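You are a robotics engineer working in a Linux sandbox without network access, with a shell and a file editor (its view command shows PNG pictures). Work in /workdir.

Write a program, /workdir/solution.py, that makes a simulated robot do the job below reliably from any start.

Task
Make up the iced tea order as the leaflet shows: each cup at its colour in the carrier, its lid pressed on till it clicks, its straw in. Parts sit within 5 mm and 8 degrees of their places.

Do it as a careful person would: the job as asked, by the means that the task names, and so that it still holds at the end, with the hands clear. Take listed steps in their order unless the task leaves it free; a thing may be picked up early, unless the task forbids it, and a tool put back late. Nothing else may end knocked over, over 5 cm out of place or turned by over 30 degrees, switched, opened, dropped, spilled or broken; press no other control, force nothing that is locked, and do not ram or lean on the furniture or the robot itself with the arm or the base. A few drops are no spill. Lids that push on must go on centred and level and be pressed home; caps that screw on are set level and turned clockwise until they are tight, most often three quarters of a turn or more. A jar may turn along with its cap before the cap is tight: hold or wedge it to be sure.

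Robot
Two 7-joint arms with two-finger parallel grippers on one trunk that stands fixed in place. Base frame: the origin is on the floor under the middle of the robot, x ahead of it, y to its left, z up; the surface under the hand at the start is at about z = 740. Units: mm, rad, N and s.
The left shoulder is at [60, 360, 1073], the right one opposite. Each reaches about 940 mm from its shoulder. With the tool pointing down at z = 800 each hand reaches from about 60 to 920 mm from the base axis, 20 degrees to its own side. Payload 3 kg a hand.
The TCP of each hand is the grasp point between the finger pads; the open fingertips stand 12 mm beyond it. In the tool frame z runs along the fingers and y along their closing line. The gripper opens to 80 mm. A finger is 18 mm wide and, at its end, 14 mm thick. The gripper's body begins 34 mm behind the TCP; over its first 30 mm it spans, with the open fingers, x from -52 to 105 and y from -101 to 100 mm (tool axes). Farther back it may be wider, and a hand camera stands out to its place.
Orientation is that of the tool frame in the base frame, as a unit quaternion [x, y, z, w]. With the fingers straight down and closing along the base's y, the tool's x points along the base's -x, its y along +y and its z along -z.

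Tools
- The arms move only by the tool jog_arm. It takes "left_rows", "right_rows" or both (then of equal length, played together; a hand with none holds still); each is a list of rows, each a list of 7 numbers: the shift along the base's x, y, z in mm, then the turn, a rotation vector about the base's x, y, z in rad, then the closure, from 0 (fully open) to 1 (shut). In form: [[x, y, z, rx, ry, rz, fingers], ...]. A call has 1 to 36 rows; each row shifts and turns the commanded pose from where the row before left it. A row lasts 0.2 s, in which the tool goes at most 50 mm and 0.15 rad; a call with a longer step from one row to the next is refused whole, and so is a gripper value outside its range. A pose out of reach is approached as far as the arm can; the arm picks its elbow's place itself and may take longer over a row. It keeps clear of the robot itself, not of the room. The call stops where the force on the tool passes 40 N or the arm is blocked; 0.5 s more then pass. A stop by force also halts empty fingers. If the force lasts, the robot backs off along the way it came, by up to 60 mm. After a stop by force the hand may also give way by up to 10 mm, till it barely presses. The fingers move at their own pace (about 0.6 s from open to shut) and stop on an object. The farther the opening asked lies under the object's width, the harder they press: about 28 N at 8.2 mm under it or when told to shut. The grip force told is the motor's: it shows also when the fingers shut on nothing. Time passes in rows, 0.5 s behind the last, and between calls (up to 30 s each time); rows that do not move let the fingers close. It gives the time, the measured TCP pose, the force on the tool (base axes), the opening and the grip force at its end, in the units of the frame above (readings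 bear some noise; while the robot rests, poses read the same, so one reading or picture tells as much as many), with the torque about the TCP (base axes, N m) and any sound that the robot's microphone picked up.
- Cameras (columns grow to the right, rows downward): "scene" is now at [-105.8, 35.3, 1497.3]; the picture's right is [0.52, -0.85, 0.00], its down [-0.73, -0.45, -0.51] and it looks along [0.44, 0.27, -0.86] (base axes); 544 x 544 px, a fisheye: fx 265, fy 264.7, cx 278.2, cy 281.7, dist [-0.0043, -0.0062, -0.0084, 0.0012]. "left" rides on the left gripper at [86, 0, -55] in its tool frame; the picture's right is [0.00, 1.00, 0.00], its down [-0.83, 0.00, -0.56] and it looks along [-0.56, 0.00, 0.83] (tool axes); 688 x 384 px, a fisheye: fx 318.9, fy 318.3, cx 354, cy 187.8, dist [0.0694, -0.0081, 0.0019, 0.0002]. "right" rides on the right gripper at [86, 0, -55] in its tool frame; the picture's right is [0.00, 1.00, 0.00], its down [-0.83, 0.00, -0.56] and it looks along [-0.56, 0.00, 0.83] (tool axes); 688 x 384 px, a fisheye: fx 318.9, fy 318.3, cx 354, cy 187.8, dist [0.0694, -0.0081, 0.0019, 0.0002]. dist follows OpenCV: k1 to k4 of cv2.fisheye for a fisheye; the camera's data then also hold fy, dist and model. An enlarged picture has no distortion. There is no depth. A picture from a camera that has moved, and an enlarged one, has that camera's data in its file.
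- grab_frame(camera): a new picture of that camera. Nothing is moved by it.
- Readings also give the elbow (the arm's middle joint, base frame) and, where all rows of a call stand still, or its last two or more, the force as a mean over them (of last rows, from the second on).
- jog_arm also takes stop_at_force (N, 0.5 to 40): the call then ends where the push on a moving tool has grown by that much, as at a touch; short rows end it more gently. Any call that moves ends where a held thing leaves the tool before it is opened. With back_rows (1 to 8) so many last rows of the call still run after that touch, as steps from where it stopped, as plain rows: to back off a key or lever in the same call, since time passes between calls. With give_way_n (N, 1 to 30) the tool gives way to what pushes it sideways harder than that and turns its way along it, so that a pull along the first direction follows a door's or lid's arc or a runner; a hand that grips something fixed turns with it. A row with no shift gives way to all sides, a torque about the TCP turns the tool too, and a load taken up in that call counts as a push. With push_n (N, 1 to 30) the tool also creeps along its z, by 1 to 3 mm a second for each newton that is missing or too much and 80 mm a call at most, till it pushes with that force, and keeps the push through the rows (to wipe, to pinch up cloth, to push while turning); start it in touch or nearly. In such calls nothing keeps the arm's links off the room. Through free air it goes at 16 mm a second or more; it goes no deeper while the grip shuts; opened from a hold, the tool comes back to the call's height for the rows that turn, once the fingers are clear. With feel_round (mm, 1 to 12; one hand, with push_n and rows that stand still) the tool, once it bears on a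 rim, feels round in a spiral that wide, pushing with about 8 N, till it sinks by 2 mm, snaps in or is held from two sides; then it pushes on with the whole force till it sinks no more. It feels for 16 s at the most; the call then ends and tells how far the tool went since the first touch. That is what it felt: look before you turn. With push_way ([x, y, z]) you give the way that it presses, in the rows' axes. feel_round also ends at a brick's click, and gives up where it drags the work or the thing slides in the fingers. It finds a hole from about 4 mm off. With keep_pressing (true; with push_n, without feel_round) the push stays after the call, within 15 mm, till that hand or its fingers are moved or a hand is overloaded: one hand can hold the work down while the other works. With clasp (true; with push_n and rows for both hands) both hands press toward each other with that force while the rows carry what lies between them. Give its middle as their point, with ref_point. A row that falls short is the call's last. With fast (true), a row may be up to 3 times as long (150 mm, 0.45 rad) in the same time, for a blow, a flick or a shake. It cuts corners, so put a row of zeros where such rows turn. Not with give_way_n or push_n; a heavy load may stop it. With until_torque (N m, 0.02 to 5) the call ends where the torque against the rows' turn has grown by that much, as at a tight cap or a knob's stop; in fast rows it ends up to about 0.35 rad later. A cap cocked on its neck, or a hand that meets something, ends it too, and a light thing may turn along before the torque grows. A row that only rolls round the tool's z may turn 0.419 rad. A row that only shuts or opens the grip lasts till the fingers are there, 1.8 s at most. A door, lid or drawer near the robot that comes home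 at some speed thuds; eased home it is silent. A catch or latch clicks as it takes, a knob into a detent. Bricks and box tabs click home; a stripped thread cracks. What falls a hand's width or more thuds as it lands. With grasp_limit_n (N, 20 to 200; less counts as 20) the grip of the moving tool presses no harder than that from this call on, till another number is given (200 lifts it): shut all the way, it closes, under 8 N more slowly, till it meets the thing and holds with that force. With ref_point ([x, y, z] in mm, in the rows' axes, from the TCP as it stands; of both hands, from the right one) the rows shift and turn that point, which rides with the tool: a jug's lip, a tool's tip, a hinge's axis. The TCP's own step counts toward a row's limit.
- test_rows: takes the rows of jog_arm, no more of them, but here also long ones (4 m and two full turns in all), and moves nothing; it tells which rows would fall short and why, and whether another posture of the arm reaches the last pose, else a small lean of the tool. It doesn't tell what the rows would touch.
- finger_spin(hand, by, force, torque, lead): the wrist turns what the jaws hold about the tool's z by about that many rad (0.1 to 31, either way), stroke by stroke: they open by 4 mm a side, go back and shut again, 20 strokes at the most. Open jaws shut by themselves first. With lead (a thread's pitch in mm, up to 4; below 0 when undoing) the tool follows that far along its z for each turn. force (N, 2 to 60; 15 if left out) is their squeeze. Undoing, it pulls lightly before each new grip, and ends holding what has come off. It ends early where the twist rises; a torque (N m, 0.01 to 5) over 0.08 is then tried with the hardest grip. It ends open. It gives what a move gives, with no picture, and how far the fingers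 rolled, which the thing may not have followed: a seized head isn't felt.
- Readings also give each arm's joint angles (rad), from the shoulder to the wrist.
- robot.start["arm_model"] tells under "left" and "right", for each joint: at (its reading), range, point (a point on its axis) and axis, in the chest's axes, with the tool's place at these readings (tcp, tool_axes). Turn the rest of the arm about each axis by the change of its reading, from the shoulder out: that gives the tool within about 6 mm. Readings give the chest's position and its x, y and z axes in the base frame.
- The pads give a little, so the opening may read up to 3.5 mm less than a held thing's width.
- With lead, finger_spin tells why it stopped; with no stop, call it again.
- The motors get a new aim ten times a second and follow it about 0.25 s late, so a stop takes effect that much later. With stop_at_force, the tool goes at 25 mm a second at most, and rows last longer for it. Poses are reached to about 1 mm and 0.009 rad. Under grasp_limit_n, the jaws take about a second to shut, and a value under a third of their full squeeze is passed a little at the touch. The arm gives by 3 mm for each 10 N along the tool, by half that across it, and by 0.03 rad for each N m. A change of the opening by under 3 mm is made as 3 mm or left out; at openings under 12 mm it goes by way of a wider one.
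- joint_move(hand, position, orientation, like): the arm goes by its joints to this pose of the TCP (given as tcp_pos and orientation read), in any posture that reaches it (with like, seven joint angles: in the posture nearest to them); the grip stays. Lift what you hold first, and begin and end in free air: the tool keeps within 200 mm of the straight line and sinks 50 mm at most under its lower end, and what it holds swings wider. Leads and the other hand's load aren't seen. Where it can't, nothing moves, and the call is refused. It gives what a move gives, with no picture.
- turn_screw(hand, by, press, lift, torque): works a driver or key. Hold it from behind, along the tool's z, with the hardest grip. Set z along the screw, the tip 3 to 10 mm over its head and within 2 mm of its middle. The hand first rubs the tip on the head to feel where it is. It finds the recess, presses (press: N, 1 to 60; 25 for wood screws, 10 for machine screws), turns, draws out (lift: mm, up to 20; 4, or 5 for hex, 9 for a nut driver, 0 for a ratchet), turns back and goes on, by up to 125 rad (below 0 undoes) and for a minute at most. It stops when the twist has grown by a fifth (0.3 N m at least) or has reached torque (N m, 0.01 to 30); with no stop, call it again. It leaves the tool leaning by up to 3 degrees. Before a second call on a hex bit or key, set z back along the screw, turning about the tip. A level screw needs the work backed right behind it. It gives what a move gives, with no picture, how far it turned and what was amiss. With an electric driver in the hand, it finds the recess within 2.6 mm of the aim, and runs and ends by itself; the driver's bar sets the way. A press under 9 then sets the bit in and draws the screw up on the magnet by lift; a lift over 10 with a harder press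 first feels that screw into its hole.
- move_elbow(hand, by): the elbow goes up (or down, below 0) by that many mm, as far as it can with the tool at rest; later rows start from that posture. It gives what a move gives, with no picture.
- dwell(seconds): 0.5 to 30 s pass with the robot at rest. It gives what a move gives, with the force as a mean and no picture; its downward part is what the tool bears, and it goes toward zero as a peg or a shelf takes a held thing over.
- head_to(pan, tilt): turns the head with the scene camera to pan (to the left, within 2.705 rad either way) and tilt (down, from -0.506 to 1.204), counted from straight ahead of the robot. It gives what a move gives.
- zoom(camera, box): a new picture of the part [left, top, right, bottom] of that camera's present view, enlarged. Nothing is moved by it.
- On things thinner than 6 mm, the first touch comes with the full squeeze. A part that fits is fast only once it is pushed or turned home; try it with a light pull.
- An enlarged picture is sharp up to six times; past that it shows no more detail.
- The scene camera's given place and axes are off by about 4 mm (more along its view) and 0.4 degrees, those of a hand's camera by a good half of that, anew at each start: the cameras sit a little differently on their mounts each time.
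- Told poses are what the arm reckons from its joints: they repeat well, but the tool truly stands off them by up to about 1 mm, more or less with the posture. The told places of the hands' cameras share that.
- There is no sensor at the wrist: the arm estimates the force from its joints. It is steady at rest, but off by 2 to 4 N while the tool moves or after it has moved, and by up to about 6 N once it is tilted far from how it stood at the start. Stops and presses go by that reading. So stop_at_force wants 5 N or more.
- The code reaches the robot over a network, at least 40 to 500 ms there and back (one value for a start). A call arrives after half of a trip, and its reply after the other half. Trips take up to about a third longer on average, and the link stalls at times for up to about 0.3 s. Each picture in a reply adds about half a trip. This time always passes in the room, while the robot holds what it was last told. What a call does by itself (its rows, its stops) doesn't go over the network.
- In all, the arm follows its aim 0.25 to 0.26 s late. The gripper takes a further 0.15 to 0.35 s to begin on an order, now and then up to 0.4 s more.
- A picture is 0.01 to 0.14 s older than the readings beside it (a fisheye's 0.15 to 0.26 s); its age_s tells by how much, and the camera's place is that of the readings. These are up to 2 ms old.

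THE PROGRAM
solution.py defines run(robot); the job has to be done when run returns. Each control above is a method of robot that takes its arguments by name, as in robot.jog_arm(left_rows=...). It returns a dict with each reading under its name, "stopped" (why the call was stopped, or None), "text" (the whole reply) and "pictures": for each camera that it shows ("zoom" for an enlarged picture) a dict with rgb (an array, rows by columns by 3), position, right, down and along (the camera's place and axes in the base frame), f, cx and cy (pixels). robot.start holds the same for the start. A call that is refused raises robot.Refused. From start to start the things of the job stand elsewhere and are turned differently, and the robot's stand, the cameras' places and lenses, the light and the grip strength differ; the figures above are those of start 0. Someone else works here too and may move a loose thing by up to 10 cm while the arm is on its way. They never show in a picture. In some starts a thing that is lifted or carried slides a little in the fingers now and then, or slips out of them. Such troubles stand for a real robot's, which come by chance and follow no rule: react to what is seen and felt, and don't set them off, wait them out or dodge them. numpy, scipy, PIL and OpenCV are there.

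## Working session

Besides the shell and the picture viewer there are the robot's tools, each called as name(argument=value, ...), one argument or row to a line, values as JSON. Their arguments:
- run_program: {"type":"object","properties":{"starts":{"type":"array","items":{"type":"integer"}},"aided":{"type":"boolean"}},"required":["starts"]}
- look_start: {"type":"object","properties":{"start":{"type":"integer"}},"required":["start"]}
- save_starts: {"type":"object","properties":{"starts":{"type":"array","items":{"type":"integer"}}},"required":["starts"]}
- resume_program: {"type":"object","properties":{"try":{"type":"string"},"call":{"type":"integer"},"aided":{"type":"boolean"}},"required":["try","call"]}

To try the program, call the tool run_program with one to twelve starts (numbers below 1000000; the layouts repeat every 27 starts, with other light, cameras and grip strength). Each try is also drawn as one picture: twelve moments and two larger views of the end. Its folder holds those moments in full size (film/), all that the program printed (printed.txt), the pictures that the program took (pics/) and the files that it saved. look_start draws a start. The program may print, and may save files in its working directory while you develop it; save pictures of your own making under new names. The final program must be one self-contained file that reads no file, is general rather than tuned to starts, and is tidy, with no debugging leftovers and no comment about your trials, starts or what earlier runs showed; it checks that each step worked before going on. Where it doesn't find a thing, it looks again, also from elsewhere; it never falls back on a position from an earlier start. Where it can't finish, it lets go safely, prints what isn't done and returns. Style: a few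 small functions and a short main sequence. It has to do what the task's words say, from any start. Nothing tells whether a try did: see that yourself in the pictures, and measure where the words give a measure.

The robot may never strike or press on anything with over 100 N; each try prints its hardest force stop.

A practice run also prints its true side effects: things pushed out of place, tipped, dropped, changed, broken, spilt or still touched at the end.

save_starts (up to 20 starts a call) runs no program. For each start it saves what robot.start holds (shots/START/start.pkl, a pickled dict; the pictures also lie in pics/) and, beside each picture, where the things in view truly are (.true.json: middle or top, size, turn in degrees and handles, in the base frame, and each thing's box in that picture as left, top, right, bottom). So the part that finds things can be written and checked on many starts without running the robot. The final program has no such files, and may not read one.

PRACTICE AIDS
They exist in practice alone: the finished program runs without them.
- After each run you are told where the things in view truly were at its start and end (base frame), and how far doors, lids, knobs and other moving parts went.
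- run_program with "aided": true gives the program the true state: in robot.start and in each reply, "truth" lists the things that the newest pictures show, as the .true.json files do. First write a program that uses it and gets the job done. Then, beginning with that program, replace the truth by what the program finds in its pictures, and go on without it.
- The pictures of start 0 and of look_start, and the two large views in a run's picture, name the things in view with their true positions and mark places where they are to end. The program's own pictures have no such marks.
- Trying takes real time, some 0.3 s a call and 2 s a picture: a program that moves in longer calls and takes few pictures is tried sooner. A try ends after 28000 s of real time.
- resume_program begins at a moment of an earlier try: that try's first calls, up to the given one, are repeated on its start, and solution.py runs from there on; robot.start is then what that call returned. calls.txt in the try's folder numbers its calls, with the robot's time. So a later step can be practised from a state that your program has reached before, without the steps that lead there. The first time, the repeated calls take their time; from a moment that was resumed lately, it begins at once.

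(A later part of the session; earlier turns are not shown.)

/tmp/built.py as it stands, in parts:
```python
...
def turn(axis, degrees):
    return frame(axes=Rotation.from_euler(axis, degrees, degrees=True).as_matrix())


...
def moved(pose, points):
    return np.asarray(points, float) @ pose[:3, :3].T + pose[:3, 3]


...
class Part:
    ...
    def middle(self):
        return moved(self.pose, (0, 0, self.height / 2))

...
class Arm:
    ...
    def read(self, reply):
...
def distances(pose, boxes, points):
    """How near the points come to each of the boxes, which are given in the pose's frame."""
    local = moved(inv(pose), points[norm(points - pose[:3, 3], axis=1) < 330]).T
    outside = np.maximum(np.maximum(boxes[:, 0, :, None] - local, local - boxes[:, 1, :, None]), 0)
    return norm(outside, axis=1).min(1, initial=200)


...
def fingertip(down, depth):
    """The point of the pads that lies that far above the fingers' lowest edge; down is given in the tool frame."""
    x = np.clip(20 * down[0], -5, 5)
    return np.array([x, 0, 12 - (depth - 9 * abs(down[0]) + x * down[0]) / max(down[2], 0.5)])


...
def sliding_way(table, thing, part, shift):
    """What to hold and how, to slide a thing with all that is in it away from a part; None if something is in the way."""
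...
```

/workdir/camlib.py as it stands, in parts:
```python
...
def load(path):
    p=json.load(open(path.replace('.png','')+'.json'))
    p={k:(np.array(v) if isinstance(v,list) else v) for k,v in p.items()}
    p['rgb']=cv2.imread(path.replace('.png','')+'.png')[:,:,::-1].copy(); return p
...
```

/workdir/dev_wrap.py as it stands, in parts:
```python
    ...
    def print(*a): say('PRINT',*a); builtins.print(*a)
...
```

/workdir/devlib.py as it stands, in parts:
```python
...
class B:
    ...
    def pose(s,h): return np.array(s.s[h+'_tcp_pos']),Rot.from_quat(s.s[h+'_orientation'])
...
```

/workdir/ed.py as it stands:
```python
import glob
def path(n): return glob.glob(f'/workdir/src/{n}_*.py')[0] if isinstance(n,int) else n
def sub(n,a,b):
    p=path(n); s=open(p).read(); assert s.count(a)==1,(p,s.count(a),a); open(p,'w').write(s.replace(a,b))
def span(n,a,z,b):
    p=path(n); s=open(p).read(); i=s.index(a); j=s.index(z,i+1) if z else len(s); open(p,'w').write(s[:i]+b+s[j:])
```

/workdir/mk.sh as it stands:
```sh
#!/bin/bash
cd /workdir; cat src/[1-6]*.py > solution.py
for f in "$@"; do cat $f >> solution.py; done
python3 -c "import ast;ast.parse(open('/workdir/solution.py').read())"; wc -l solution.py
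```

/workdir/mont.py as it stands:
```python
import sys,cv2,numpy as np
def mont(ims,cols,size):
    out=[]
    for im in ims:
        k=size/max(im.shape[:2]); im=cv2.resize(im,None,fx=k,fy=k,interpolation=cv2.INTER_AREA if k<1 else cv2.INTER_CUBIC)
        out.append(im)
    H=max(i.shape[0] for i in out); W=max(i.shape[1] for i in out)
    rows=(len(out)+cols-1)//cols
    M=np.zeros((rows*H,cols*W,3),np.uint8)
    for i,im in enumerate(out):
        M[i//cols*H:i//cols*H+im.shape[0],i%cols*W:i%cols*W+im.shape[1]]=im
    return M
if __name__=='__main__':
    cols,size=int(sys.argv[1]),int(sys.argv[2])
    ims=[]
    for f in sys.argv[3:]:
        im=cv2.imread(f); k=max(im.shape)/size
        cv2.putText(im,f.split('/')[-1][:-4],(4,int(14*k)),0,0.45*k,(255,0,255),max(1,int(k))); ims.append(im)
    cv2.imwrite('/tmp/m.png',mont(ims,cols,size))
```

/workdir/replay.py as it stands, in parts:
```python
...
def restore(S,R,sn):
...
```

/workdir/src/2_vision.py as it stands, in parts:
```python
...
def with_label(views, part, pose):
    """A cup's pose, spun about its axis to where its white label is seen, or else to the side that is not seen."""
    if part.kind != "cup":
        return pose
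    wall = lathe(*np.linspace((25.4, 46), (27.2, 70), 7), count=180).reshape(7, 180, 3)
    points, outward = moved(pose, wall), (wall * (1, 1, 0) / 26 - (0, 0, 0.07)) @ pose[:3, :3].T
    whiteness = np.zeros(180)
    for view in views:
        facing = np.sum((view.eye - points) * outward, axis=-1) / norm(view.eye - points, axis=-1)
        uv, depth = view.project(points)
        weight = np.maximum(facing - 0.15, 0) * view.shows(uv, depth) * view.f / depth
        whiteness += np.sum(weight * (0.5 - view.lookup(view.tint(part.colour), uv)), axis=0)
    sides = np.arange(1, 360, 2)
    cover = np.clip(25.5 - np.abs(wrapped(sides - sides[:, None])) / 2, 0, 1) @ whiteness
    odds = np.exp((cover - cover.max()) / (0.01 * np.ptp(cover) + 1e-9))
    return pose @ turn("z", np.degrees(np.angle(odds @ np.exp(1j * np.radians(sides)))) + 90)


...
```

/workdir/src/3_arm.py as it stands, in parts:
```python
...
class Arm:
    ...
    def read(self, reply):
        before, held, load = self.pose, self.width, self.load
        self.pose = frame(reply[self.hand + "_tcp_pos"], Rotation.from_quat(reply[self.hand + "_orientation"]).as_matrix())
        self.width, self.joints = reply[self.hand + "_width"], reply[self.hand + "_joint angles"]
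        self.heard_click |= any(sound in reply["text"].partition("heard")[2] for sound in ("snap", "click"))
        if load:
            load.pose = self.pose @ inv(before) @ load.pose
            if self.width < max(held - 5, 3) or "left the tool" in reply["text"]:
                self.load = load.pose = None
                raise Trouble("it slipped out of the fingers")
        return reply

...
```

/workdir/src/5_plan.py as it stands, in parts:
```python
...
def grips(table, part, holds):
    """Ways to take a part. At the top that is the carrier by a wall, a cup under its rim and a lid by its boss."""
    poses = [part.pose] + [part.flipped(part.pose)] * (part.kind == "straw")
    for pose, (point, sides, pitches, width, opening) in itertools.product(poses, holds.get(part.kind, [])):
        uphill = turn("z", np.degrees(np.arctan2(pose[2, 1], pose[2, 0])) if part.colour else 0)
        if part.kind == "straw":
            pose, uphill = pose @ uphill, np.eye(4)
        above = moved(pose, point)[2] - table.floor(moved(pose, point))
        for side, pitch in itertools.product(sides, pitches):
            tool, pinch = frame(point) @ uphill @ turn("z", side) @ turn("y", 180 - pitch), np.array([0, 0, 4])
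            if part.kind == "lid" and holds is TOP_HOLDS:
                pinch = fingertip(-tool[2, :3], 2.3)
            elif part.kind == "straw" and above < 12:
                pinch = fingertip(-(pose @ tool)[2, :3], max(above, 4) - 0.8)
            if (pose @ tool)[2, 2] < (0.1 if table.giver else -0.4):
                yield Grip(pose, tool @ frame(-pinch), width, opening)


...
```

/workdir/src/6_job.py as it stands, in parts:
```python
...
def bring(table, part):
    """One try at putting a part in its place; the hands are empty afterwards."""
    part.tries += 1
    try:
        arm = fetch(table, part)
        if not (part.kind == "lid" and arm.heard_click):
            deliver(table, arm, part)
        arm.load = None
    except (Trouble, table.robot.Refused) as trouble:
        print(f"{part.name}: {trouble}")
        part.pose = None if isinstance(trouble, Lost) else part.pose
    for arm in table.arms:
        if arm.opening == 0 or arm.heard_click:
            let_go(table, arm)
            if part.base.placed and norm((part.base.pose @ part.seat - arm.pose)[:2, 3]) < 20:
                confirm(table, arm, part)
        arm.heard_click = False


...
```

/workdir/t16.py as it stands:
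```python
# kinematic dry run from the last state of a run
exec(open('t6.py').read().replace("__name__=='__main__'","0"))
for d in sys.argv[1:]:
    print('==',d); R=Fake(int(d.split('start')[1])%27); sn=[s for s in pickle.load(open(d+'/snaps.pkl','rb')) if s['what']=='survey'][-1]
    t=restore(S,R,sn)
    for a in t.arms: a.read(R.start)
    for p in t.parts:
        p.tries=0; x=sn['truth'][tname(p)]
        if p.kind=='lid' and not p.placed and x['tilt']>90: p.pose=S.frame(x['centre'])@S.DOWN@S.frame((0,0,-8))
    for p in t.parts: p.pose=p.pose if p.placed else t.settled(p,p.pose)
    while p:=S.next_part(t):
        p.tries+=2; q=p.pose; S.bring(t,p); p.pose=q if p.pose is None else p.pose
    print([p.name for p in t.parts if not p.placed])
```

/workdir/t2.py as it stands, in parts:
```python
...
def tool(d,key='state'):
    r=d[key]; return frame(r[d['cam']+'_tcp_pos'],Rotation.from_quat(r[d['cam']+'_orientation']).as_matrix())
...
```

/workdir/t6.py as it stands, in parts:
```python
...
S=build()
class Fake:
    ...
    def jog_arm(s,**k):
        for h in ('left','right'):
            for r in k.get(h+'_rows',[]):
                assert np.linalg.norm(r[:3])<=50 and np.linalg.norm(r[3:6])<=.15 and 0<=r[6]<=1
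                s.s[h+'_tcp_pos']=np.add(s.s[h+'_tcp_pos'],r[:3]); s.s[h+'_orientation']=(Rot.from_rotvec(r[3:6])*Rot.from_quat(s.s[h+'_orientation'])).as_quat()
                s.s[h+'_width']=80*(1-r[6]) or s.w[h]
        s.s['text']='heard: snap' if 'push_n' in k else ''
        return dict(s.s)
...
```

resume_program(
  try="024_start71",
  call=198,
)

```text
start 71: the program ran to its end; ended at 412 s after 4 calls; force stops 0; side effects: none; picture: runs/025_start71/film.png
truly, at the start (base frame, mm): pulp cup carrier middle [630.0, 101.0, 771.0], turned -89.0 degrees; yellow tea cup middle [780.0, 230.0, 800.0], turned -116.0 degrees; yellow straw middle [760.0, 102.0, 832.0], turned -89.0 degrees; green tea cup middle [694.0, 442.0, 800.0], turned 42.0 degrees; green straw middle [761.0, 52.0, 832.0], turned -89.0 degrees; red tea cup middle [568.0, 313.0, 800.0], turned -18.0 degrees; red straw middle [760.0, 152.0, 832.0], turned -89.0 degrees; yellow cup lid middle [737.0, -145.0, 760.0], turned 12.0 degrees; green cup lid middle [755.0, -50.0, 760.0], turned 168.0 degrees; red cup lid middle [569.0, -97.0, 760.0], turned 31.0 degrees; grey prep board middle [685.0, 101.0, 746.0], turned -89.0 degrees; wooden straw block middle [760.0, 102.0, 768.0], turned -89.0 degrees; iced tea leaflet middle [953.0, 76.0, 873.0], turned -86.0 degrees
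truly, at the end (base frame, mm): pulp cup carrier middle [632.0, 105.0, 771.0], turned -89.0 degrees; yellow tea cup middle [631.0, 189.0, 804.0], turned -89.0 degrees; yellow straw middle [760.0, 102.0, 832.0], turned -89.0 degrees; green tea cup middle [633.0, 104.0, 804.0], turned -91.0 degrees; green straw middle [761.0, 52.0, 832.0], turned -89.0 degrees; red tea cup middle [634.0, 20.0, 804.0], turned -89.0 degrees; red straw middle [760.0, 152.0, 832.0], turned -89.0 degrees; yellow cup lid middle [737.0, -145.0, 760.0], turned 12.0 degrees; green cup lid middle [633.0, 103.0, 855.0], turned -171.0 degrees; red cup lid middle [634.0, 20.0, 853.0], turned 65.0 degrees; grey prep board middle [686.0, 101.0, 746.0], turned -89.0 degrees; wooden straw block middle [760.0, 102.0, 768.0], turned -89.0 degrees; iced tea leaflet middle [953.0, 76.0, 873.0], turned -86.0 degrees
['t: 405.9', 'left_tcp_pos: [633.3, 102.8, 866.9]', 'left_orientation: [0.234, 0.972, -0.003, 0.004]', 'left_contact_force: [-2.6, 0.9, 17.7]', 'left_mean force: [-2.25, 1.22, 15.42]', 'left_wrist_torque: [0.05, 0.18, 0.04]', 'left_width: 42.7', 'left_grasp_force: 19.9', 'left_joint angles: [0.351, 0.508, 0.075, 1.922, -0.051, 0.707, -0.019]', 'left_elbow: [269.9, 277.0, 1308.9]', "left joints allow a turn about the tool's z of: [4.189, -2.618]"]
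['t: 408.1', 'left_tcp_pos: [633.8, 102.4, 866.7]', 'left_orientation: [0.234, 0.972, -0.001, 0.005]', 'left_contact_force: [-2.8, 2.1, 23.1]', 'left_mean force: [-3.21, 1.88, 22.11]', 'left_wrist_torque: [0.03, 0.11, 0.07]', 'left_width: 42.7', 'left_grasp_force: 20.8', 'left_joint angles: [0.353, 0.508, 0.073, 1.922, -0.052, 0.703, -0.017]', 'left_elbow: [269.9, 277.0, 1308.9]', "left joints allow a turn about the tool's z of: [4.189, -2.618]"]
```

```bash
cd /workdir && cat > solution.py <<'E'
def run(robot):
    r=robot.jog_arm(left_rows=[[0,0,4,0,0,0,1]]*5)
    print([l for l in r['text'].split('\n') if not l.startswith(('right','chest','head '))])
E
grep -h "push_n" runs/02[0-4]*/trace.txt | cut -c1-140 | awk '{print $NF, $(NF-1), $5}' | sort | uniq -c | sort -rn | head; grep -H "stop_at_force.*snap" runs/0[12]*/trace.txt | cut -c1-220
```

```text
     89 snap'] ['heard: 17}
runs/023_start54/trace.txt:#341 t775.2 left {'stop_at_force': 6} [677.3, 179.2, 867.6] F [0.3, 1.4, 2.8] w 57.8 ['heard: snap']
runs/024_start71/trace.txt:#197 t401.4 left {'stop_at_force': 6} [631.9, 103.1, 867.2] F [1.6, -0.7, 0.7] w 59.7 ['heard: snap']
```

resume_program(
  try="024_start71",
  call=198,
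)

```text
start 71: the program ran to its end; ended at 406 s after 1 calls; force stops 0; side effects: tea lid mint is still touched; picture: runs/026_start71/film.png
truly, at the start (base frame, mm): pulp cup carrier middle [630.0, 101.0, 771.0], turned -89.0 degrees; yellow tea cup middle [780.0, 230.0, 800.0], turned -116.0 degrees; yellow straw middle [760.0, 102.0, 832.0], turned -89.0 degrees; green tea cup middle [694.0, 442.0, 800.0], turned 42.0 degrees; green straw middle [761.0, 52.0, 832.0], turned -89.0 degrees; red tea cup middle [568.0, 313.0, 800.0], turned -18.0 degrees; red straw middle [760.0, 152.0, 832.0], turned -89.0 degrees; yellow cup lid middle [737.0, -145.0, 760.0], turned 12.0 degrees; green cup lid middle [755.0, -50.0, 760.0], turned 168.0 degrees; red cup lid middle [569.0, -97.0, 760.0], turned 31.0 degrees; grey prep board middle [685.0, 101.0, 746.0], turned -89.0 degrees; wooden straw block middle [760.0, 102.0, 768.0], turned -89.0 degrees; iced tea leaflet middle [953.0, 76.0, 873.0], turned -86.0 degrees
truly, at the end (base frame, mm): pulp cup carrier middle [631.0, 105.0, 771.0], turned -89.0 degrees; yellow tea cup middle [630.0, 190.0, 804.0], turned -89.0 degrees; yellow straw middle [760.0, 102.0, 832.0], turned -89.0 degrees; green tea cup middle [632.0, 104.0, 823.0], turned -91.0 degrees; green straw middle [761.0, 52.0, 832.0], turned -89.0 degrees; red tea cup middle [633.0, 21.0, 804.0], turned -89.0 degrees; red straw middle [760.0, 152.0, 832.0], turned -89.0 degrees; yellow cup lid middle [737.0, -145.0, 760.0], turned 12.0 degrees; green cup lid middle [632.0, 104.0, 874.0], turned -171.0 degrees; red cup lid middle [633.0, 21.0, 853.0], turned 65.0 degrees; grey prep board middle [685.0, 101.0, 746.0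], turned -89.0 degrees; wooden straw block middle [760.0, 102.0, 768.0], turned -89.0 degrees; iced tea leaflet middle [953.0, 76.0, 873.0], turned -86.0 degrees
['t: 405.5', 'left_tcp_pos: [631.8, 103.9, 886.8]', 'left_orientation: [0.233, 0.972, -0.002, 0.001]', 'left_contact_force: [1.8, 1.4, -2.9]', 'left_wrist_torque: [-0.14, 0.28, -0.13]', 'left_width: 42.7', 'left_grasp_force: 20.1', 'left_joint angles: [0.347, 0.468, 0.077, 1.925, -0.047, 0.749, -0.021]', 'left_elbow: [261.1, 279.9, 1318.1]', "left joints allow a turn about the tool's z of: [4.189, -2.618]"]
```

```bash
cd /workdir && cat > t21.py <<'E'
import glob,re,collections
tot=collections.Counter()
for f in sorted(glob.glob('runs/0[12]*/trace.txt')):
    L=open(f).read().split('\n'); seq=[]; last=None
    for i,l in enumerate(L):
        m=re.match(r'  measure (\w+ )?(\w+) \d [\d.]+ +\[.*?\] t([\d.]+)',l)
        if m: last=(m[2],'lying' if 45<float(m[3])<135 else 'up')
        if 'grasp_limit_n' in l and L[i-1].startswith('  feel') and last and 'PRINT' not in L[i-3]:
            res='ok'
            for k in L[i+1:]:
                if k.startswith('DROP'): res='D';break
                if 'slipped' in k: res='SLIP';break
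                if 'grasp_limit_n' in k: break
            seq.append(f'{last[0][:3]}{"_" if last[1]=="lying" else ""}{"" if res=="ok" else ":"+res}'); tot[last+(res,)]+=1
    if any('cup_' in s or 'SLIP' in s for s in seq): print(f[5:-10],' '.join(seq))
for k in sorted(tot): print(k,tot[k])
E
python3 t21.py | cut -c1-230
```

```text
012_start21 car cup:SLIP cup cup cup cup lid lid lid str str
014_start0 car cup_ cup_:SLIP cup_ cup cup lid lid lid lid:SLIP lid str str str
014_start8 car cup_ cup cup lid lid lid str str str
015_start10 cup_ cup cup cup lid lid lid lid str str str str str
015_start14 car cup cup:SLIP cup cup lid lid lid str str str
015_start20 cup_ cup cup cup lid lid lid str str
015_start24 car cup cup cup lid lid lid:SLIP str str str str str str str str
017_start20 cup_ cup cup cup lid lid lid lid:D lid str:D str str:D str
017_start5 car cup cup:SLIP cup cup lid:D lid lid:D lid lid:D lid lid lid lid lid lid lid lid str:D str
020_start13 car cup cup cup lid:D cup lid lid:D lid lid lid_ lid:D lid:SLIP lid lid cup lid lid lid_ str:D str:D str
020_start7 cup cup cup lid:D lid lid lid:D cup lid:D lid lid lid lid lid_ lid:SLIP lid:SLIP str:D str_ str_ str:D str
022_start15 car:SLIP cup cup cup:SLIP cup lid lid lid lid str str str
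022_start27 car cup_ cup_ cup cup lid lid lid str str str
022_start29 car cup:SLIP cup cup cup lid lid lid str str str
022_start35 car cup_ cup cup lid lid lid lid:SLIP lid str str str
022_start37 cup_ cup cup lid lid lid str str str
022_start41 car cup cup:SLIP cup cup:SLIP cup lid lid lid str str str
022_start47 cup_ cup:SLIP cup cup cup lid lid lid lid str str str
023_start28 car cup:D cup_ cup_ cup:D cup_:SLIP cup_:SLIP cup:D cup_ cup lid:D lid lid:D lid str str:D str_ str_ str_ str_ str_ str_
023_start32 car cup:D cup_ cup:D cup:SLIP cup cup:D cup lid lid lid str:D str str
023_start38 car cup:D cup:D cup_:SLIP cup_:SLIP cup:D cup cup_:SLIP cup:SLIP cup lid:SLIP lid lid lid:D lid lid lid_ str str_ str_ str str:D lid
023_start45 car cup:D cup cup:D cup lid lid lid:D lid lid_ lid:SLIP lid str str str
023_start54 car cup_:D cup_ cup_:D cup cup cup_ cup_ lid:D lid:SLIP lid:D lid lid str
024_start59 car cup:D cup cup:D cup cup_ lid lid lid:D cup lid lid lid_ str:D lid str_ str_ str:D str str
024_start62 car cup_:D cup_ cup:D cup cup:D cup_ lid lid lid str str str
024_start65 car cup:D cup:D cup_:SLIP cup_:SLIP cup:D cup_:SLIP cup_:SLIP car cup_ lid:D lid lid_ lid:D lid lid str:D str:D str_
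024_start71 cup:D cup_ cup_ cup:D cup cup:D lid lid:D lid lid:D lid lid_ str str str:D str_
024_start74 cup_:D cup_:SLIP cup_ cup:D cup_ cup cup_ cup_ cup_ cup_ cup_ lid lid:D lid lid:D lid str str str:D
024_start81 car cup_:D cup_:D cup cup:D cup lid:D cup lid lid:D lid lid_ lid lid lid_ lid str:D str str:D str
('block', 'up', 'ok') 1
('carrier', 'up', 'SLIP') 1
('carrier', 'up', 'ok') 42
('cup', 'lying', 'D') 6
('cup', 'lying', 'SLIP') 11
('cup', 'lying', 'ok') 31
('cup', 'up', 'D') 34
('cup', 'up', 'SLIP') 10
('cup', 'up', 'ok') 137
('lid', 'lying', 'ok') 16
('lid', 'up', 'D') 45
('lid', 'up', 'SLIP') 9
('lid', 'up', 'ok') 200
('straw', 'lying', 'ok') 28
('straw', 'up', 'D') 30
('straw', 'up', 'ok') 122
```

```bash
cd /workdir && for f in runs/0[12]*/trace.txt; do grep -B3 "PRINT.*slipped" $f | grep -v "^--" | paste - - - - | grep -v DROP | sed "s|^|$(echo $f | cut -c6-17) |" | sed -E 's/cpu [0-9.]+//g; s/the commanded pose is now the measured one//g; s/F \[[^]]*\]//g; s/grasp_limit_n//g; s/it slipped out of the fingers//; s/the held thing left the tool//; s/stop_at_force//g' | cut -c1-290; done
```

```text
012_start21/ #48 t97.8 left {'': 22} [572.8, 274.5, 835.8]  w 56.2 []	PLAN red cup left held set h17 l0 carrier [84.  0.  4.] spin 0 	#50 t99.9 left {} [575.0, 244.8, 896.0]  w 39.8 ['stopped in row 5 (left hand): ; ']	PRINT red cup: 
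014_start0/t #70 t145.8 left {'': 22} [776.7, 624.6, 771.9]  w 56.4 []	PLAN green cup left held set h-26 l56 carrier [0. 0. 4.] spin -90 	#72 t149.1 left {} [753.6, 510.7, 901.5]  w 32.6 ['heard: thud', 'stopped in row 11 (left hand): ; ']	PRINT green cup: 
014_start0/t #241 t428.8 right {'': 22} [786.0, -167.7, 773.6]  w 42.8 []	PLAN yellow lid right held set h45 l0 board [180. -55.  12.] spin 120 	#243 t432.1 right {} [686.6, -43.1, 838.9]  w 27.5 ['stopped in row 11 (right hand): ; ']	PRINT yellow lid: 
015_start14/ #66 t130.3 left {'': 22} [680.7, 351.0, 836.7]  w 57.1 []	PLAN green cup left held set h-42 l0 carrier [0. 0. 4.] spin 0 	#68 t132.4 left {} [675.7, 321.3, 896.8]  w 40.8 ['stopped in row 5 (left hand): ; ']	PRINT green cup: 
015_start24/   measure yellow lid 2 0.80  [605.6, 63.2, 916.2] t0.0 s88 | err [1.6, 0.2, -0.8] T t1 y101.0	  aim [605.6, 63.2, 916.2] t0.0 s88 | err [1.6, 0.2, -0.8] T t1 y101.0 change [1.8 0.6]	#224 t368.0 right {} [584.0, 41.6, 883.6]  w 30.7 ['stopped in row 5 (right hand): ; ']	PRINT y
017_start5/t #62 t115.1 left {'': 22} [741.3, 346.2, 836.0]  w 56.9 []	PLAN green cup left held set h-45 l0 carrier [0. 0. 4.] spin 0 	#64 t117.2 left {} [738.6, 338.0, 895.4]  w 31.9 ['stopped in row 4 (left hand): ; ']	PRINT green cup: 
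020_start13/ #243 t469.6 left {'': 22} [686.7, -2.8, 774.2]  w 43.0 []	PLAN yellow lid left held set h-1 l0 yellow cup [ 0.  0. 89.] spin 30 	#245 t472.2 left {} [686.5, 34.7, 861.8]  w 4.2 ['stopped in row 5 (left hand): ; ']	PRINT yellow lid: 
020_start7/t   aim [548.1, 442.4, 1097.0] t23.6 s-127 | err [0.1, 0.4, -1.0] T t23 y-42.0 change [593.3  33.3]	PLAN green lid left held set h9 l8 green cup [ 0.  0. 89.] spin 0 	#418 t903.1 left {} [609.8, 188.9, 1130.0]  w 17.7 ['heard: thud', 'stopped in row 13 (left hand): ; ']	PRINT gr
020_start7/t   aim [544.8, 442.6, 1097.0] t19.0 s5 | err [-1.2, -1.4, 3.0] T t18 y-14.0 change [595.4  36.2]	PLAN green lid left held set h-18 l13 green cup [ 0.  0. 89.] spin 105 	#504 t1086.9 left {} [687.3, -118.8, 1007.1]  w 16.1 ['heard: thud', 'stopped in row 31 (left hand): ; ']	PRI
022_start15/   no way carrier 0 	PLAN carrier left held set h-94 l0 board [-20. -55.  12.] spin 0 	#20 t53.3 left {} [604.1, 150.9, 851.6]  w 10.0 ['heard: thud', 'stopped in row 35 (left hand): ; ']	PRINT carrier: 
022_start15/ #83 t164.4 left {'': 22} [793.2, 276.7, 836.6]  w 56.8 []	PLAN yellow cup left held set h-63 l0 carrier [-84.   0.   4.] spin 0 	#85 t167.1 left {} [758.7, 268.0, 896.7]  w 39.2 ['stopped in row 7 (left hand): ; ']	PRINT yellow cup: 
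022_start29/ #42 t89.3 right {'': 22} [599.4, 156.4, 835.6]  w 56.5 []	PLAN red cup right held set h59 l0 carrier [84.  0.  4.] spin 0 	#44 t91.4 right {} [601.8, 121.8, 896.0]  w 39.1 ['stopped in row 5 (right hand): ; ']	PRINT red cup: 
022_start35/ #187 t379.6 right {'': 22} [779.4, -141.9, 776.2]  w 42.6 []	PLAN yellow lid right held set h45 l25 yellow cup [ 0.  0. 89.] spin 30 	#189 t382.6 right {} [775.9, -121.7, 879.6]  w 19.3 ['stopped in row 5 (right hand): ; ']	PRINT yellow lid: 
022_start41/ #72 t134.2 left {'': 22} [680.2, 349.6, 836.3]  w 57.0 []	PLAN green cup left held set h-42 l0 carrier [0. 0. 4.] spin 0 	#74 t137.4 left {} [650.1, 176.8, 896.1]  w 0.0 ['stopped in row 10 (left hand): ; ']	PRINT green cup: 
022_start41/ #114 t203.7 left {'': 22} [813.4, 175.1, 836.7]  w 56.2 []	PLAN yellow cup left held set h-72 l0 carrier [-84.   0.   4.] spin 0 	#116 t206.2 left {} [813.5, 175.9, 930.5]  w 0.0 ['stopped in row 4 (left hand): ; ']	PRINT yellow cup: 
022_start47/ #51 t110.1 left {'': 22} [679.6, 121.0, 839.8]  w 56.5 []	PLAN red cup left held set h-34 l0 carrier [84.  0.  4.] spin 0 	#53 t112.4 left {} [681.0, 121.5, 899.9]  w 51.7 ['stopped in row 5 (left hand): ; ']	PRINT red cup: 
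023_start28/   no way green cup 0 	PLAN green cup right held set h62 l1 board [   0. -190.    0.] spin 0 	#162 t285.1 right {} [519.0, 66.8, 911.8]  w 41.9 ['stopped in row 9 (right hand): ; ']	PRINT green cup: 
023_start28/ #186 zoom scene [236, 215, 341, 319]	  align carrier 0.00 FAIL [ 0.1 -2.5  0.4]	#189 t339.9 right {} [533.5, -209.2, 1088.3]  w 35.8 ['heard: thud', 'stopped in row 17 (right hand): ; ']	PRINT green cup: 
023_start32/ #116 t199.6 left {'': 22} [730.9, 278.8, 836.4]  w 57.0 []	PLAN green cup left held set h-45 l0 carrier [0. 0. 4.] spin 0 	#118 t201.5 left {} [723.1, 255.0, 896.0]  w 42.2 ['stopped in row 5 (left hand): ; ']	PRINT green cup: 
023_start38/   aim [437.9, 245.6, 837.5] t1.5 s169 | err [0.9, 1.6, 1.5] T t0 y-90.0 change [  3.3 102.4]	PLAN green cup left held set h-177 l85 carrier [0. 0. 4.] spin 0 	#102 t208.3 left {} [483.5, 243.5, 951.0]  w 18.3 ['heard: thud', 'stopped in row 14 (left hand): ; ']	PRINT green cup
023_start38/ #127 left hand would fall short: row 6, 7 (row 6: joint 2, 5 at its end (1 is at the shoulder); short by 13.0 mm and 0.017 rad; no clear posture reaches the last pose from here; it does with the tool turne	PLAN green cup left held set h-27 l64 carrier [0. 0. 4.] spin -150 	#12
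023_start38/   no way green cup 24 	PLAN green cup left held set h-37 l56 board [ -40. -240.    0.] spin 0 	#240 t437.7 left {} [437.3, 134.1, 890.9]  w 26.9 ['stopped in row 3 (left hand): ; ']	PRINT green cup: 
023_start38/ #254 t468.4 left {'': 22} [435.9, 118.7, 825.4]  w 56.6 []	PLAN green cup left held set h-75 l0 carrier [0. 0. 4.] spin 0 	#256 t470.8 left {} [434.9, 118.8, 918.5]  w 25.4 ['stopped in row 4 (left hand): ; ']	PRINT green cup: 
023_start38/ #299 t564.3 left {'': 22} [647.3, 31.5, 774.6]  w 42.9 []	PLAN red lid left held set h-16 l0 red cup [ 0.  0. 89.] spin 105 	#301 t566.7 left {} [643.7, 48.2, 868.0]  w 19.9 ['stopped in row 5 (left hand): ; ']	PRINT red lid: 
023_start45/ #244 t510.3 left {'': 22} [672.6, -92.8, 772.9]  w 42.4 []	PLAN yellow lid left held set h-14 l0 yellow cup [ 0.  0. 89.] spin 75 	#246 t513.1 left {} [672.3, -92.9, 880.5]  w 10.2 ['stopped in row 5 (left hand): ; ']	PRINT yellow lid: 
023_start54/ #342 t777.3 left {'': 22} [677.3, 178.9, 868.0]  w 42.9 []	PLAN green lid left held set h-16 l0 green cup [ 0.  0. 89.] spin 0 	#344 t779.9 left {} [705.9, 169.5, 932.4]  w 0.0 ['stopped in row 8 (left hand): ; ']	PRINT green lid: 
024_start65/   feel 0.4 [ 0.3 -0.2 -0.1]	#76 t160.6 left {'': 22} [664.3, 326.1, 780.2]  w 46.7 []	#77 t162.2 left {} [653.4, 315.7, 857.9]  w 35.0 ['stopped in row 5 (left hand): ; ']	PRINT green cup: 
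024_start65/ #96 t203.7 left {'': 22} [723.1, 323.2, 784.5]  w 55.9 []	PLAN green cup left held set h-179 l88 carrier [0. 0. 4.] spin -30 	#98 t207.6 left {} [722.8, 323.7, 919.1]  w 44.1 ['stopped in row 6 (left hand): ; ']	PRINT green cup: 
024_start65/ #132 t283.3 left {'': 22} [681.9, 481.6, 784.7]  w 57.0 []	PLAN yellow cup left held set h-113 l48 carrier [-84.   0.   4.] spin 0 	#134 t286.2 left {} [680.0, 478.5, 903.9]  w 33.1 ['stopped in row 6 (left hand): ; ']	PRINT yellow cup: 
024_start65/ #152 t326.5 left {'': 22} [690.8, 521.2, 785.5]  w 56.6 []	PLAN yellow cup left held set h-65 l56 carrier [-84.   0.   4.] spin 0 	#154 t328.9 left {} [690.5, 521.7, 895.8]  w 44.5 ['stopped in row 5 (left hand): ; ']	PRINT yellow cup: 
024_start74/ #43 t99.5 right {'': 22} [522.0, 309.6, 771.0]  w 56.9 []	PLAN red cup right held set h127 l40 carrier [84.  0.  4.] spin 0 	#45 t102.1 right {} [540.3, 288.2, 901.9]  w 45.0 ['heard: thud', 'stopped in row 7 (right hand): ; ']	PRINT red cup: 
```

```bash
cd /workdir && cp -r src old/src_024 && python3 - <<'E'
from ed import *
sub(6,'''        part.pose = None if isinstance(trouble, Lost) else part.pose
''','''        if isinstance(trouble, Lost) and not any(arm.load for arm in table.arms):
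            part.pose = None
''')
sub(2,'''    return pose @ turn("z", np.degrees(np.angle(odds @ np.exp(1j * np.radians(sides)))) + 90)
''','''    spin = np.degrees(np.angle(odds @ np.exp(1j * np.radians(sides)))) + 90
    return pose if np.interp(270, sides, odds) > 0.9 else pose @ turn("z", spin)
''')
sub(2,'''or else to the side that is not seen."""''','''or else to a side that is not seen."""''')
sub(5,'''fingertip(-tool[2, :3], 2.3)''','''fingertip(-tool[2, :3], 2.3 if above < 60 or table.giver else 1)''')
E
./mk.sh dev_wrap.py; timeout 500 python3 t16.py runs/024_start65 2>&1 | tail -20; cat t6.py | head -60; python3 mont.py 2 500 $(ls runs/024_start65/film/* | tail -2)
```

```text
1291 solution.py
== runs/024_start65
  red lid       left  take h44 l40 c7/5 set h44 l40 c104/115 board [319. -85. 105.] spin -1 cpu 0.8
green cup: no hand could get at it
green cup: no hand could get at it
green cup: no hand could get at it
green cup: no hand could get at it
['green cup', 'green lid', 'green straw']
# kinematic dry run: truth poses, fake robot, no vision
from replay import *
import json,time,itertools
from scipy.spatial.transform import Rotation as Rot
S=build()
class Fake:
    class Refused(Exception): pass
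    def __init__(s,n):
        s.start=pickle.load(open(f'shots/{n}/start.pkl','rb')); s.s={k:v for k,v in s.start.items()}; s.s['stopped']=None; s.w={}
    def jog_arm(s,**k):
        for h in ('left','right'):
            for r in k.get(h+'_rows',[]):
                assert np.linalg.norm(r[:3])<=50 and np.linalg.norm(r[3:6])<=.15 and 0<=r[6]<=1
                s.s[h+'_tcp_pos']=np.add(s.s[h+'_tcp_pos'],r[:3]); s.s[h+'_orientation']=(Rot.from_rotvec(r[3:6])*Rot.from_quat(s.s[h+'_orientation'])).as_quat()
                s.s[h+'_width']=80*(1-r[6]) or s.w[h]
        s.s['text']='heard: snap' if 'push_n' in k else ''
        return dict(s.s)
    def test_rows(s,**k): return {'text':'ok'}
def truth(n):
    th={}
    for c in ['scene','left','right']:
        for t in json.load(open(f'shots/{n}/pics/000_{c}.true.json'))['things']: th[t['name']]=t
    return th
def name(p): return {'carrier':'pulp cup carrier','block':'wooden straw block','board':'grey prep board','cup':f'{p.colour} tea cup','lid':f'{p.colour} cup lid','straw':f'{p.colour} straw'}[p.kind]
def survey(t):
    if t.board.pose is None:
        for p in [t.board,t.block]+t.parts:
            x=TH[name(p)]; tilt=x['tilt'] if x['tilt']>60 else 0
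            p.pose=S.frame(x['centre'])@S.turn('z',x['yaw'])@S.turn('y',tilt)@S.frame((0,0,-p.height/2))
            if 0<x['tilt']<60: p.pose[2,3]=752
    for a in t.arms: t.park(a)
S.Table.survey=survey; S.Table.inspect=lambda *a:[1]; S.Table.measure=lambda *a:True; S.with_label=lambda v,p,q:q; S.merit=lambda *a:[1]; S.Table.find=lambda *a:None; S.Table.agrees=lambda *a:True
_p=S.best_way
def best_way(t,p,*a):
    t0=time.process_time(); r=_p(t,p,*a)
    if not r: return r
    arm,g,s=r; R.w[arm.hand]=g.width
    A,B=g.part@g.tool,s.base.pose@s.pose@g.tool
    if not arm.load and VERBOSE:
        ob=t.obstacles(p); c=[S.hand_clearances(t,arm,P,o,ob) for P,o in((A,g.opening),(B,g.width+12))]
        print(' ',p.name.ljust(13),arm.hand.ljust(5),f'take h{arm.heading(A):.0f} l{180-S.tilt_of(A):.0f} c{c[0][:6].min():.0f}/{c[0][6:].min():.0f}',f'set h{arm.heading(B):.0f} l{180-S.tilt_of(B):.0f} c{c[1][:6].min():.0f}/{c[1][6:].min():.0f}',*([s.base.name,s.pose[:3,3].round(),f'spin {S.spin_of(s.pose):.0f}'] if s.base is not p.base or (p.kind=='cup' and s.cost) else []),f'cpu {time.process_time()-t0:.1f}')
    return r
S.best_way=best_way; VERBOSE=True
if __name__=='__main__':
  for n in map(int,sys.argv[1:]):
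    print('==',n); TH=truth(n); R=Fake(n); S.run(R)
```

View /tmp/m.png

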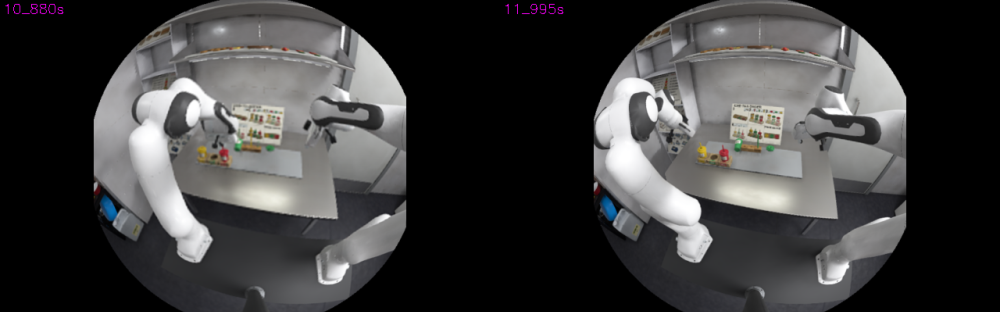

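```bash
cd /workdir && cat > t22.py <<'E'
exec(open('t6.py').read().replace("__name__=='__main__'","0"))
d='runs/024_start65'; R=Fake(65%27); sn=[s for s in pickle.load(open(d+'/snaps.pkl','rb')) if s['what']=='survey'][-1]
t=restore(S,R,sn)
for a in t.arms: a.read(R.start)
cup=t.parts[2]
for p in [t.block]+t.parts: print(p.name,None if p.pose is None else S.moved(S.inv(t.board.pose),p.middle()).round())
print(S.distances(t.block.pose,t.block.bounds,S.moved(cup.pose,cup.skin)))
for x in (20,25,30,40): print(x,bool(S.sliding_way(t,t.block,cup,x*t.board.pose[:3,0])))
E
python3 t22.py
```

```text
block [-1. 78. 29.]
carrier [-237.  -84.   31.]
red cup [-152.  -85.   64.]
green cup [-102.   85.   37.]
yellow cup [-320.  -84.   64.]
red lid [-153.  -85.  113.]
green lid [139. 120.  20.]
yellow lid [-320.  -84.  113.]
red straw [-153.  -85.   95.]
green straw [50. 77. 90.]
yellow straw [-319.  -84.   95.]
[1.00368628]
20 False
25 False
30 False
40 False
```

```bash
cd /workdir && ./mk.sh && awk 'length>125 {print FILENAME": "FNR": "length": "$0}' src/*.py; python3 -m pyflakes solution.py 2>&1 | head; python3 - <<'E'
import re,ast
s=open('/workdir/solution.py').read()
t=ast.parse(s)
names=set()
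for n in ast.walk(t):
    if isinstance(n,(ast.FunctionDef,ast.ClassDef)): names.add(n.name)
    if isinstance(n,ast.Name) and isinstance(n.ctx,ast.Store): names.add(n.id)
    if isinstance(n,ast.Attribute) and isinstance(n.ctx,ast.Store): names.add(n.attr)
print([n for n in names if len(re.findall(r'\b'+n+r'\b',s))<2])
fs=[(n.end_lineno-n.lineno+1,n.name) for n in ast.walk(t) if isinstance(n,ast.FunctionDef)]
print(len(fs),sorted(fs)[-8:])
for f in ast.walk(t):
    if isinstance(f,ast.FunctionDef):
        used={n.id for n in ast.walk(f) if isinstance(n,ast.Name) and isinstance(n.ctx,ast.Load)}
        un=[a.arg for a in f.args.args if a.arg not in used and a.arg!='self']+[n.id for n in ast.walk(f) if isinstance(n,ast.Name) and isinstance(n.ctx,ast.Store) and n.id not in used and n.id!='_']
        if un: print(f.name,un)
E
```

```text
1197 solution.py
src/2_vision.py: 154: 127:         pose = frame(pivot + change[:3], Rotation.from_rotvec(start[:3, :3] @ change[3:6]).as_matrix()) @ frame(-pivot) @ start
src/2_vision.py: 194: 126:         votes = votes + (view.lookup(cv2.dilate(view.tint(name) * (view.maps["depth"] > 0), np.ones((size, size))), uv) > 0.6)
src/2_vision.py: 215: 126:     rated = [(pose, merit(views, part.shape, pose)[0]) for pose in poses if moved(pose, part.skin)[:, 2].min() > TABLE_Z - 14]
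src/3_arm.py: 127: 130:         picture = enlarge(self.robot, self.hand, self.robot.start["pictures"][self.hand], camera[:3, 3], camera[:3, :3].T, points)
src/4_table.py: 57: 126:             solids.append((self.carrier.pose, lattice((-22, 22), (-40, -30), (10, 38)) + (POCKET_X[part.colour], 0, 0), True))
src/4_table.py: 93: 132:         pose = frame(np.r_[self.centre()[:2] + (ahead, beside * arm.side), height]) @ turn("z", -inward * arm.side) @ turn("y", 166)
src/4_table.py: 127: 134:         pose, share = fit(self.unhide([view], board), board.shape, board.pose, slack, 10 + 3 * play, moved(inv(board.pose), view.eye))
src/4_table.py: 143: 128:         """Searches these spots for a part, first as it usually stands or lies, then in any attitude. Gives its pose or None."""
src/4_table.py: 175: 130:         spots = moved(self.board.pose, lattice(np.arange(-650, 650, step), np.arange(-450, 200, step), np.arange(3.5, 150, step)))
src/4_table.py: 212: 126:         points = np.vstack([moved(each.pose, box_corners(each.bounds + [[-15], [15]])[0]) for each in (part, anchor or part)])
src/5_plan.py: 72: 129:     """Free places to stand a part: the block's empty holes for a straw, else the best on or before each stretch of the board."""
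src/5_plan.py: 79: 135:     for x, y, z in np.vstack([lattice(range(-240, 241, 20), range(-85, -24, 15), 12), lattice(range(-240, 241, 40), (-190, -240), 0)]):
src/5_plan.py: 139: 134:             ways += [(taking + seat.cost + effort(arm, seat.base.pose @ seat.pose @ grip.tool, grip.width + 12), Way(arm, grip, seat))
src/5_plan.py: 150: 131:         going = [] if table.giver else clear_route(table, arm, taking, waiting(part, seat, grip.tool), part, grip.tool) + [setting]
src/5_plan.py: 160: 129:     return best_way(table, part, arms, some_grips, spun(part, own)) or best_way(table, part, arms, some_grips, spun(part, spare))
python3.13: No module named pyflakes
['run']
117 [(18, 'hand_over'), (19, 'ranked'), (19, 'search'), (19, 'shape_of'), (20, 'fit'), (20, 'outline'), (22, 'survey'), (23, 'pick')]
```

```bash
cd /workdir && awk 'length>120 && length<=125 {print FILENAME": "FNR": "length": "$0}' src/*.py
```

```text
src/1_parts.py: 100: 123:         return {colour: [(True, lathe((31.4, 0), (31.4, 7.8), (30.2, 9))), (True, lathe((22, 9), (22, 14.5), (20.5, 16)))]}
src/2_vision.py: 62: 122:             self.maps[name] = np.float32(np.interp(self.hue, hues, (0, 1, 1, 0)) * np.interp(self.value, (12, 24), (0, 1))
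src/2_vision.py: 80: 123:         inner, outer = (cv2.remap(self.tint(name), np.float32(at), None, cv2.INTER_LINEAR, borderMode=cv2.BORDER_REPLICATE)
src/2_vision.py: 159: 123:     """For each shift of the pose: the contrast summed over the outline's visible points, their number, and that of all."""
src/2_vision.py: 183: 125:         slide = slides[np.argmax(merit(views, part.shape, pose, np.outer(slides, pose[:3, 2]), 120) - np.abs(slides) / 2000)]
src/2_vision.py: 184: 122:         pose, share = fit(views, part.shape, pose @ frame((0, 0, slide)), slack * part.freedom, 6, (0, 0, height - slide))
src/3_arm.py: 11: 124:     finger = [((-9, y, -4), (9, y + 14, 12)), ((-10, y + 5, -15), (10, y + 21, -4)), ((-11, y + 4, -32), (11, y + 27, -15))]
src/3_arm.py: 33: 123:         self.pose = frame(reply[self.hand + "_tcp_pos"], Rotation.from_quat(reply[self.hand + "_orientation"]).as_matrix())
src/3_arm.py: 123: 124:                 for place, heading, lean in zip(*(np.linspace(*ends, count) for ends in (places, headings, leans)))] + [end]
src/3_arm.py: 128: 123:         return View(picture) if self.camera_error is None else View(picture, frame(-self.pose[:3, :3] @ self.camera_error))
src/4_table.py: 167: 124:             return len(tinted_spots(self.unhide(self.views, self.board), part.colour, moved(seat, lathe((20, 12))), 0)) > 28
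src/4_table.py: 171: 124:         """Searches for a part unless it is seen where it was. One that is in its place has to be clearly seen elsewhere."""
src/4_table.py: 185: 121:         """Parks the hands and brings the loose things' poses up to date, looking from elsewhere while one is missing."""
src/5_plan.py: 82: 125:             seats.append(Seat(table.board, frame((x, y, z)), 3, np.hypot(x, y + 55) / 8 + max(0, 50 - room) + 40 * (z == 0)))
src/5_plan.py: 95: 123:     return [seat._replace(pose=seat.pose @ turn("z", angle), cost=seat.cost + labelled * (150 * (angle != 0) + abs(angle)))
src/5_plan.py: 164: 122:     """What to hold and how, to slide a thing with all that is in it away from a part; None if something is in the way."""
src/5_plan.py: 166: 124:     fixed = np.vstack([moved(other.pose, other.skin) for other in [table.board] + table.known(part) if other not in riders])
src/6_job.py: 12: 125:     anchor = table.carrier if part.kind == "straw" and not lies_flat(part.pose) else part if tilt_of(part.pose) > 1 else None
src/6_job.py: 33: 122:     if not (table.measure(part, table.inspect(arm, part), HELD_OUT, 0.2) if table.giver else last_look(table, arm, part)):
```

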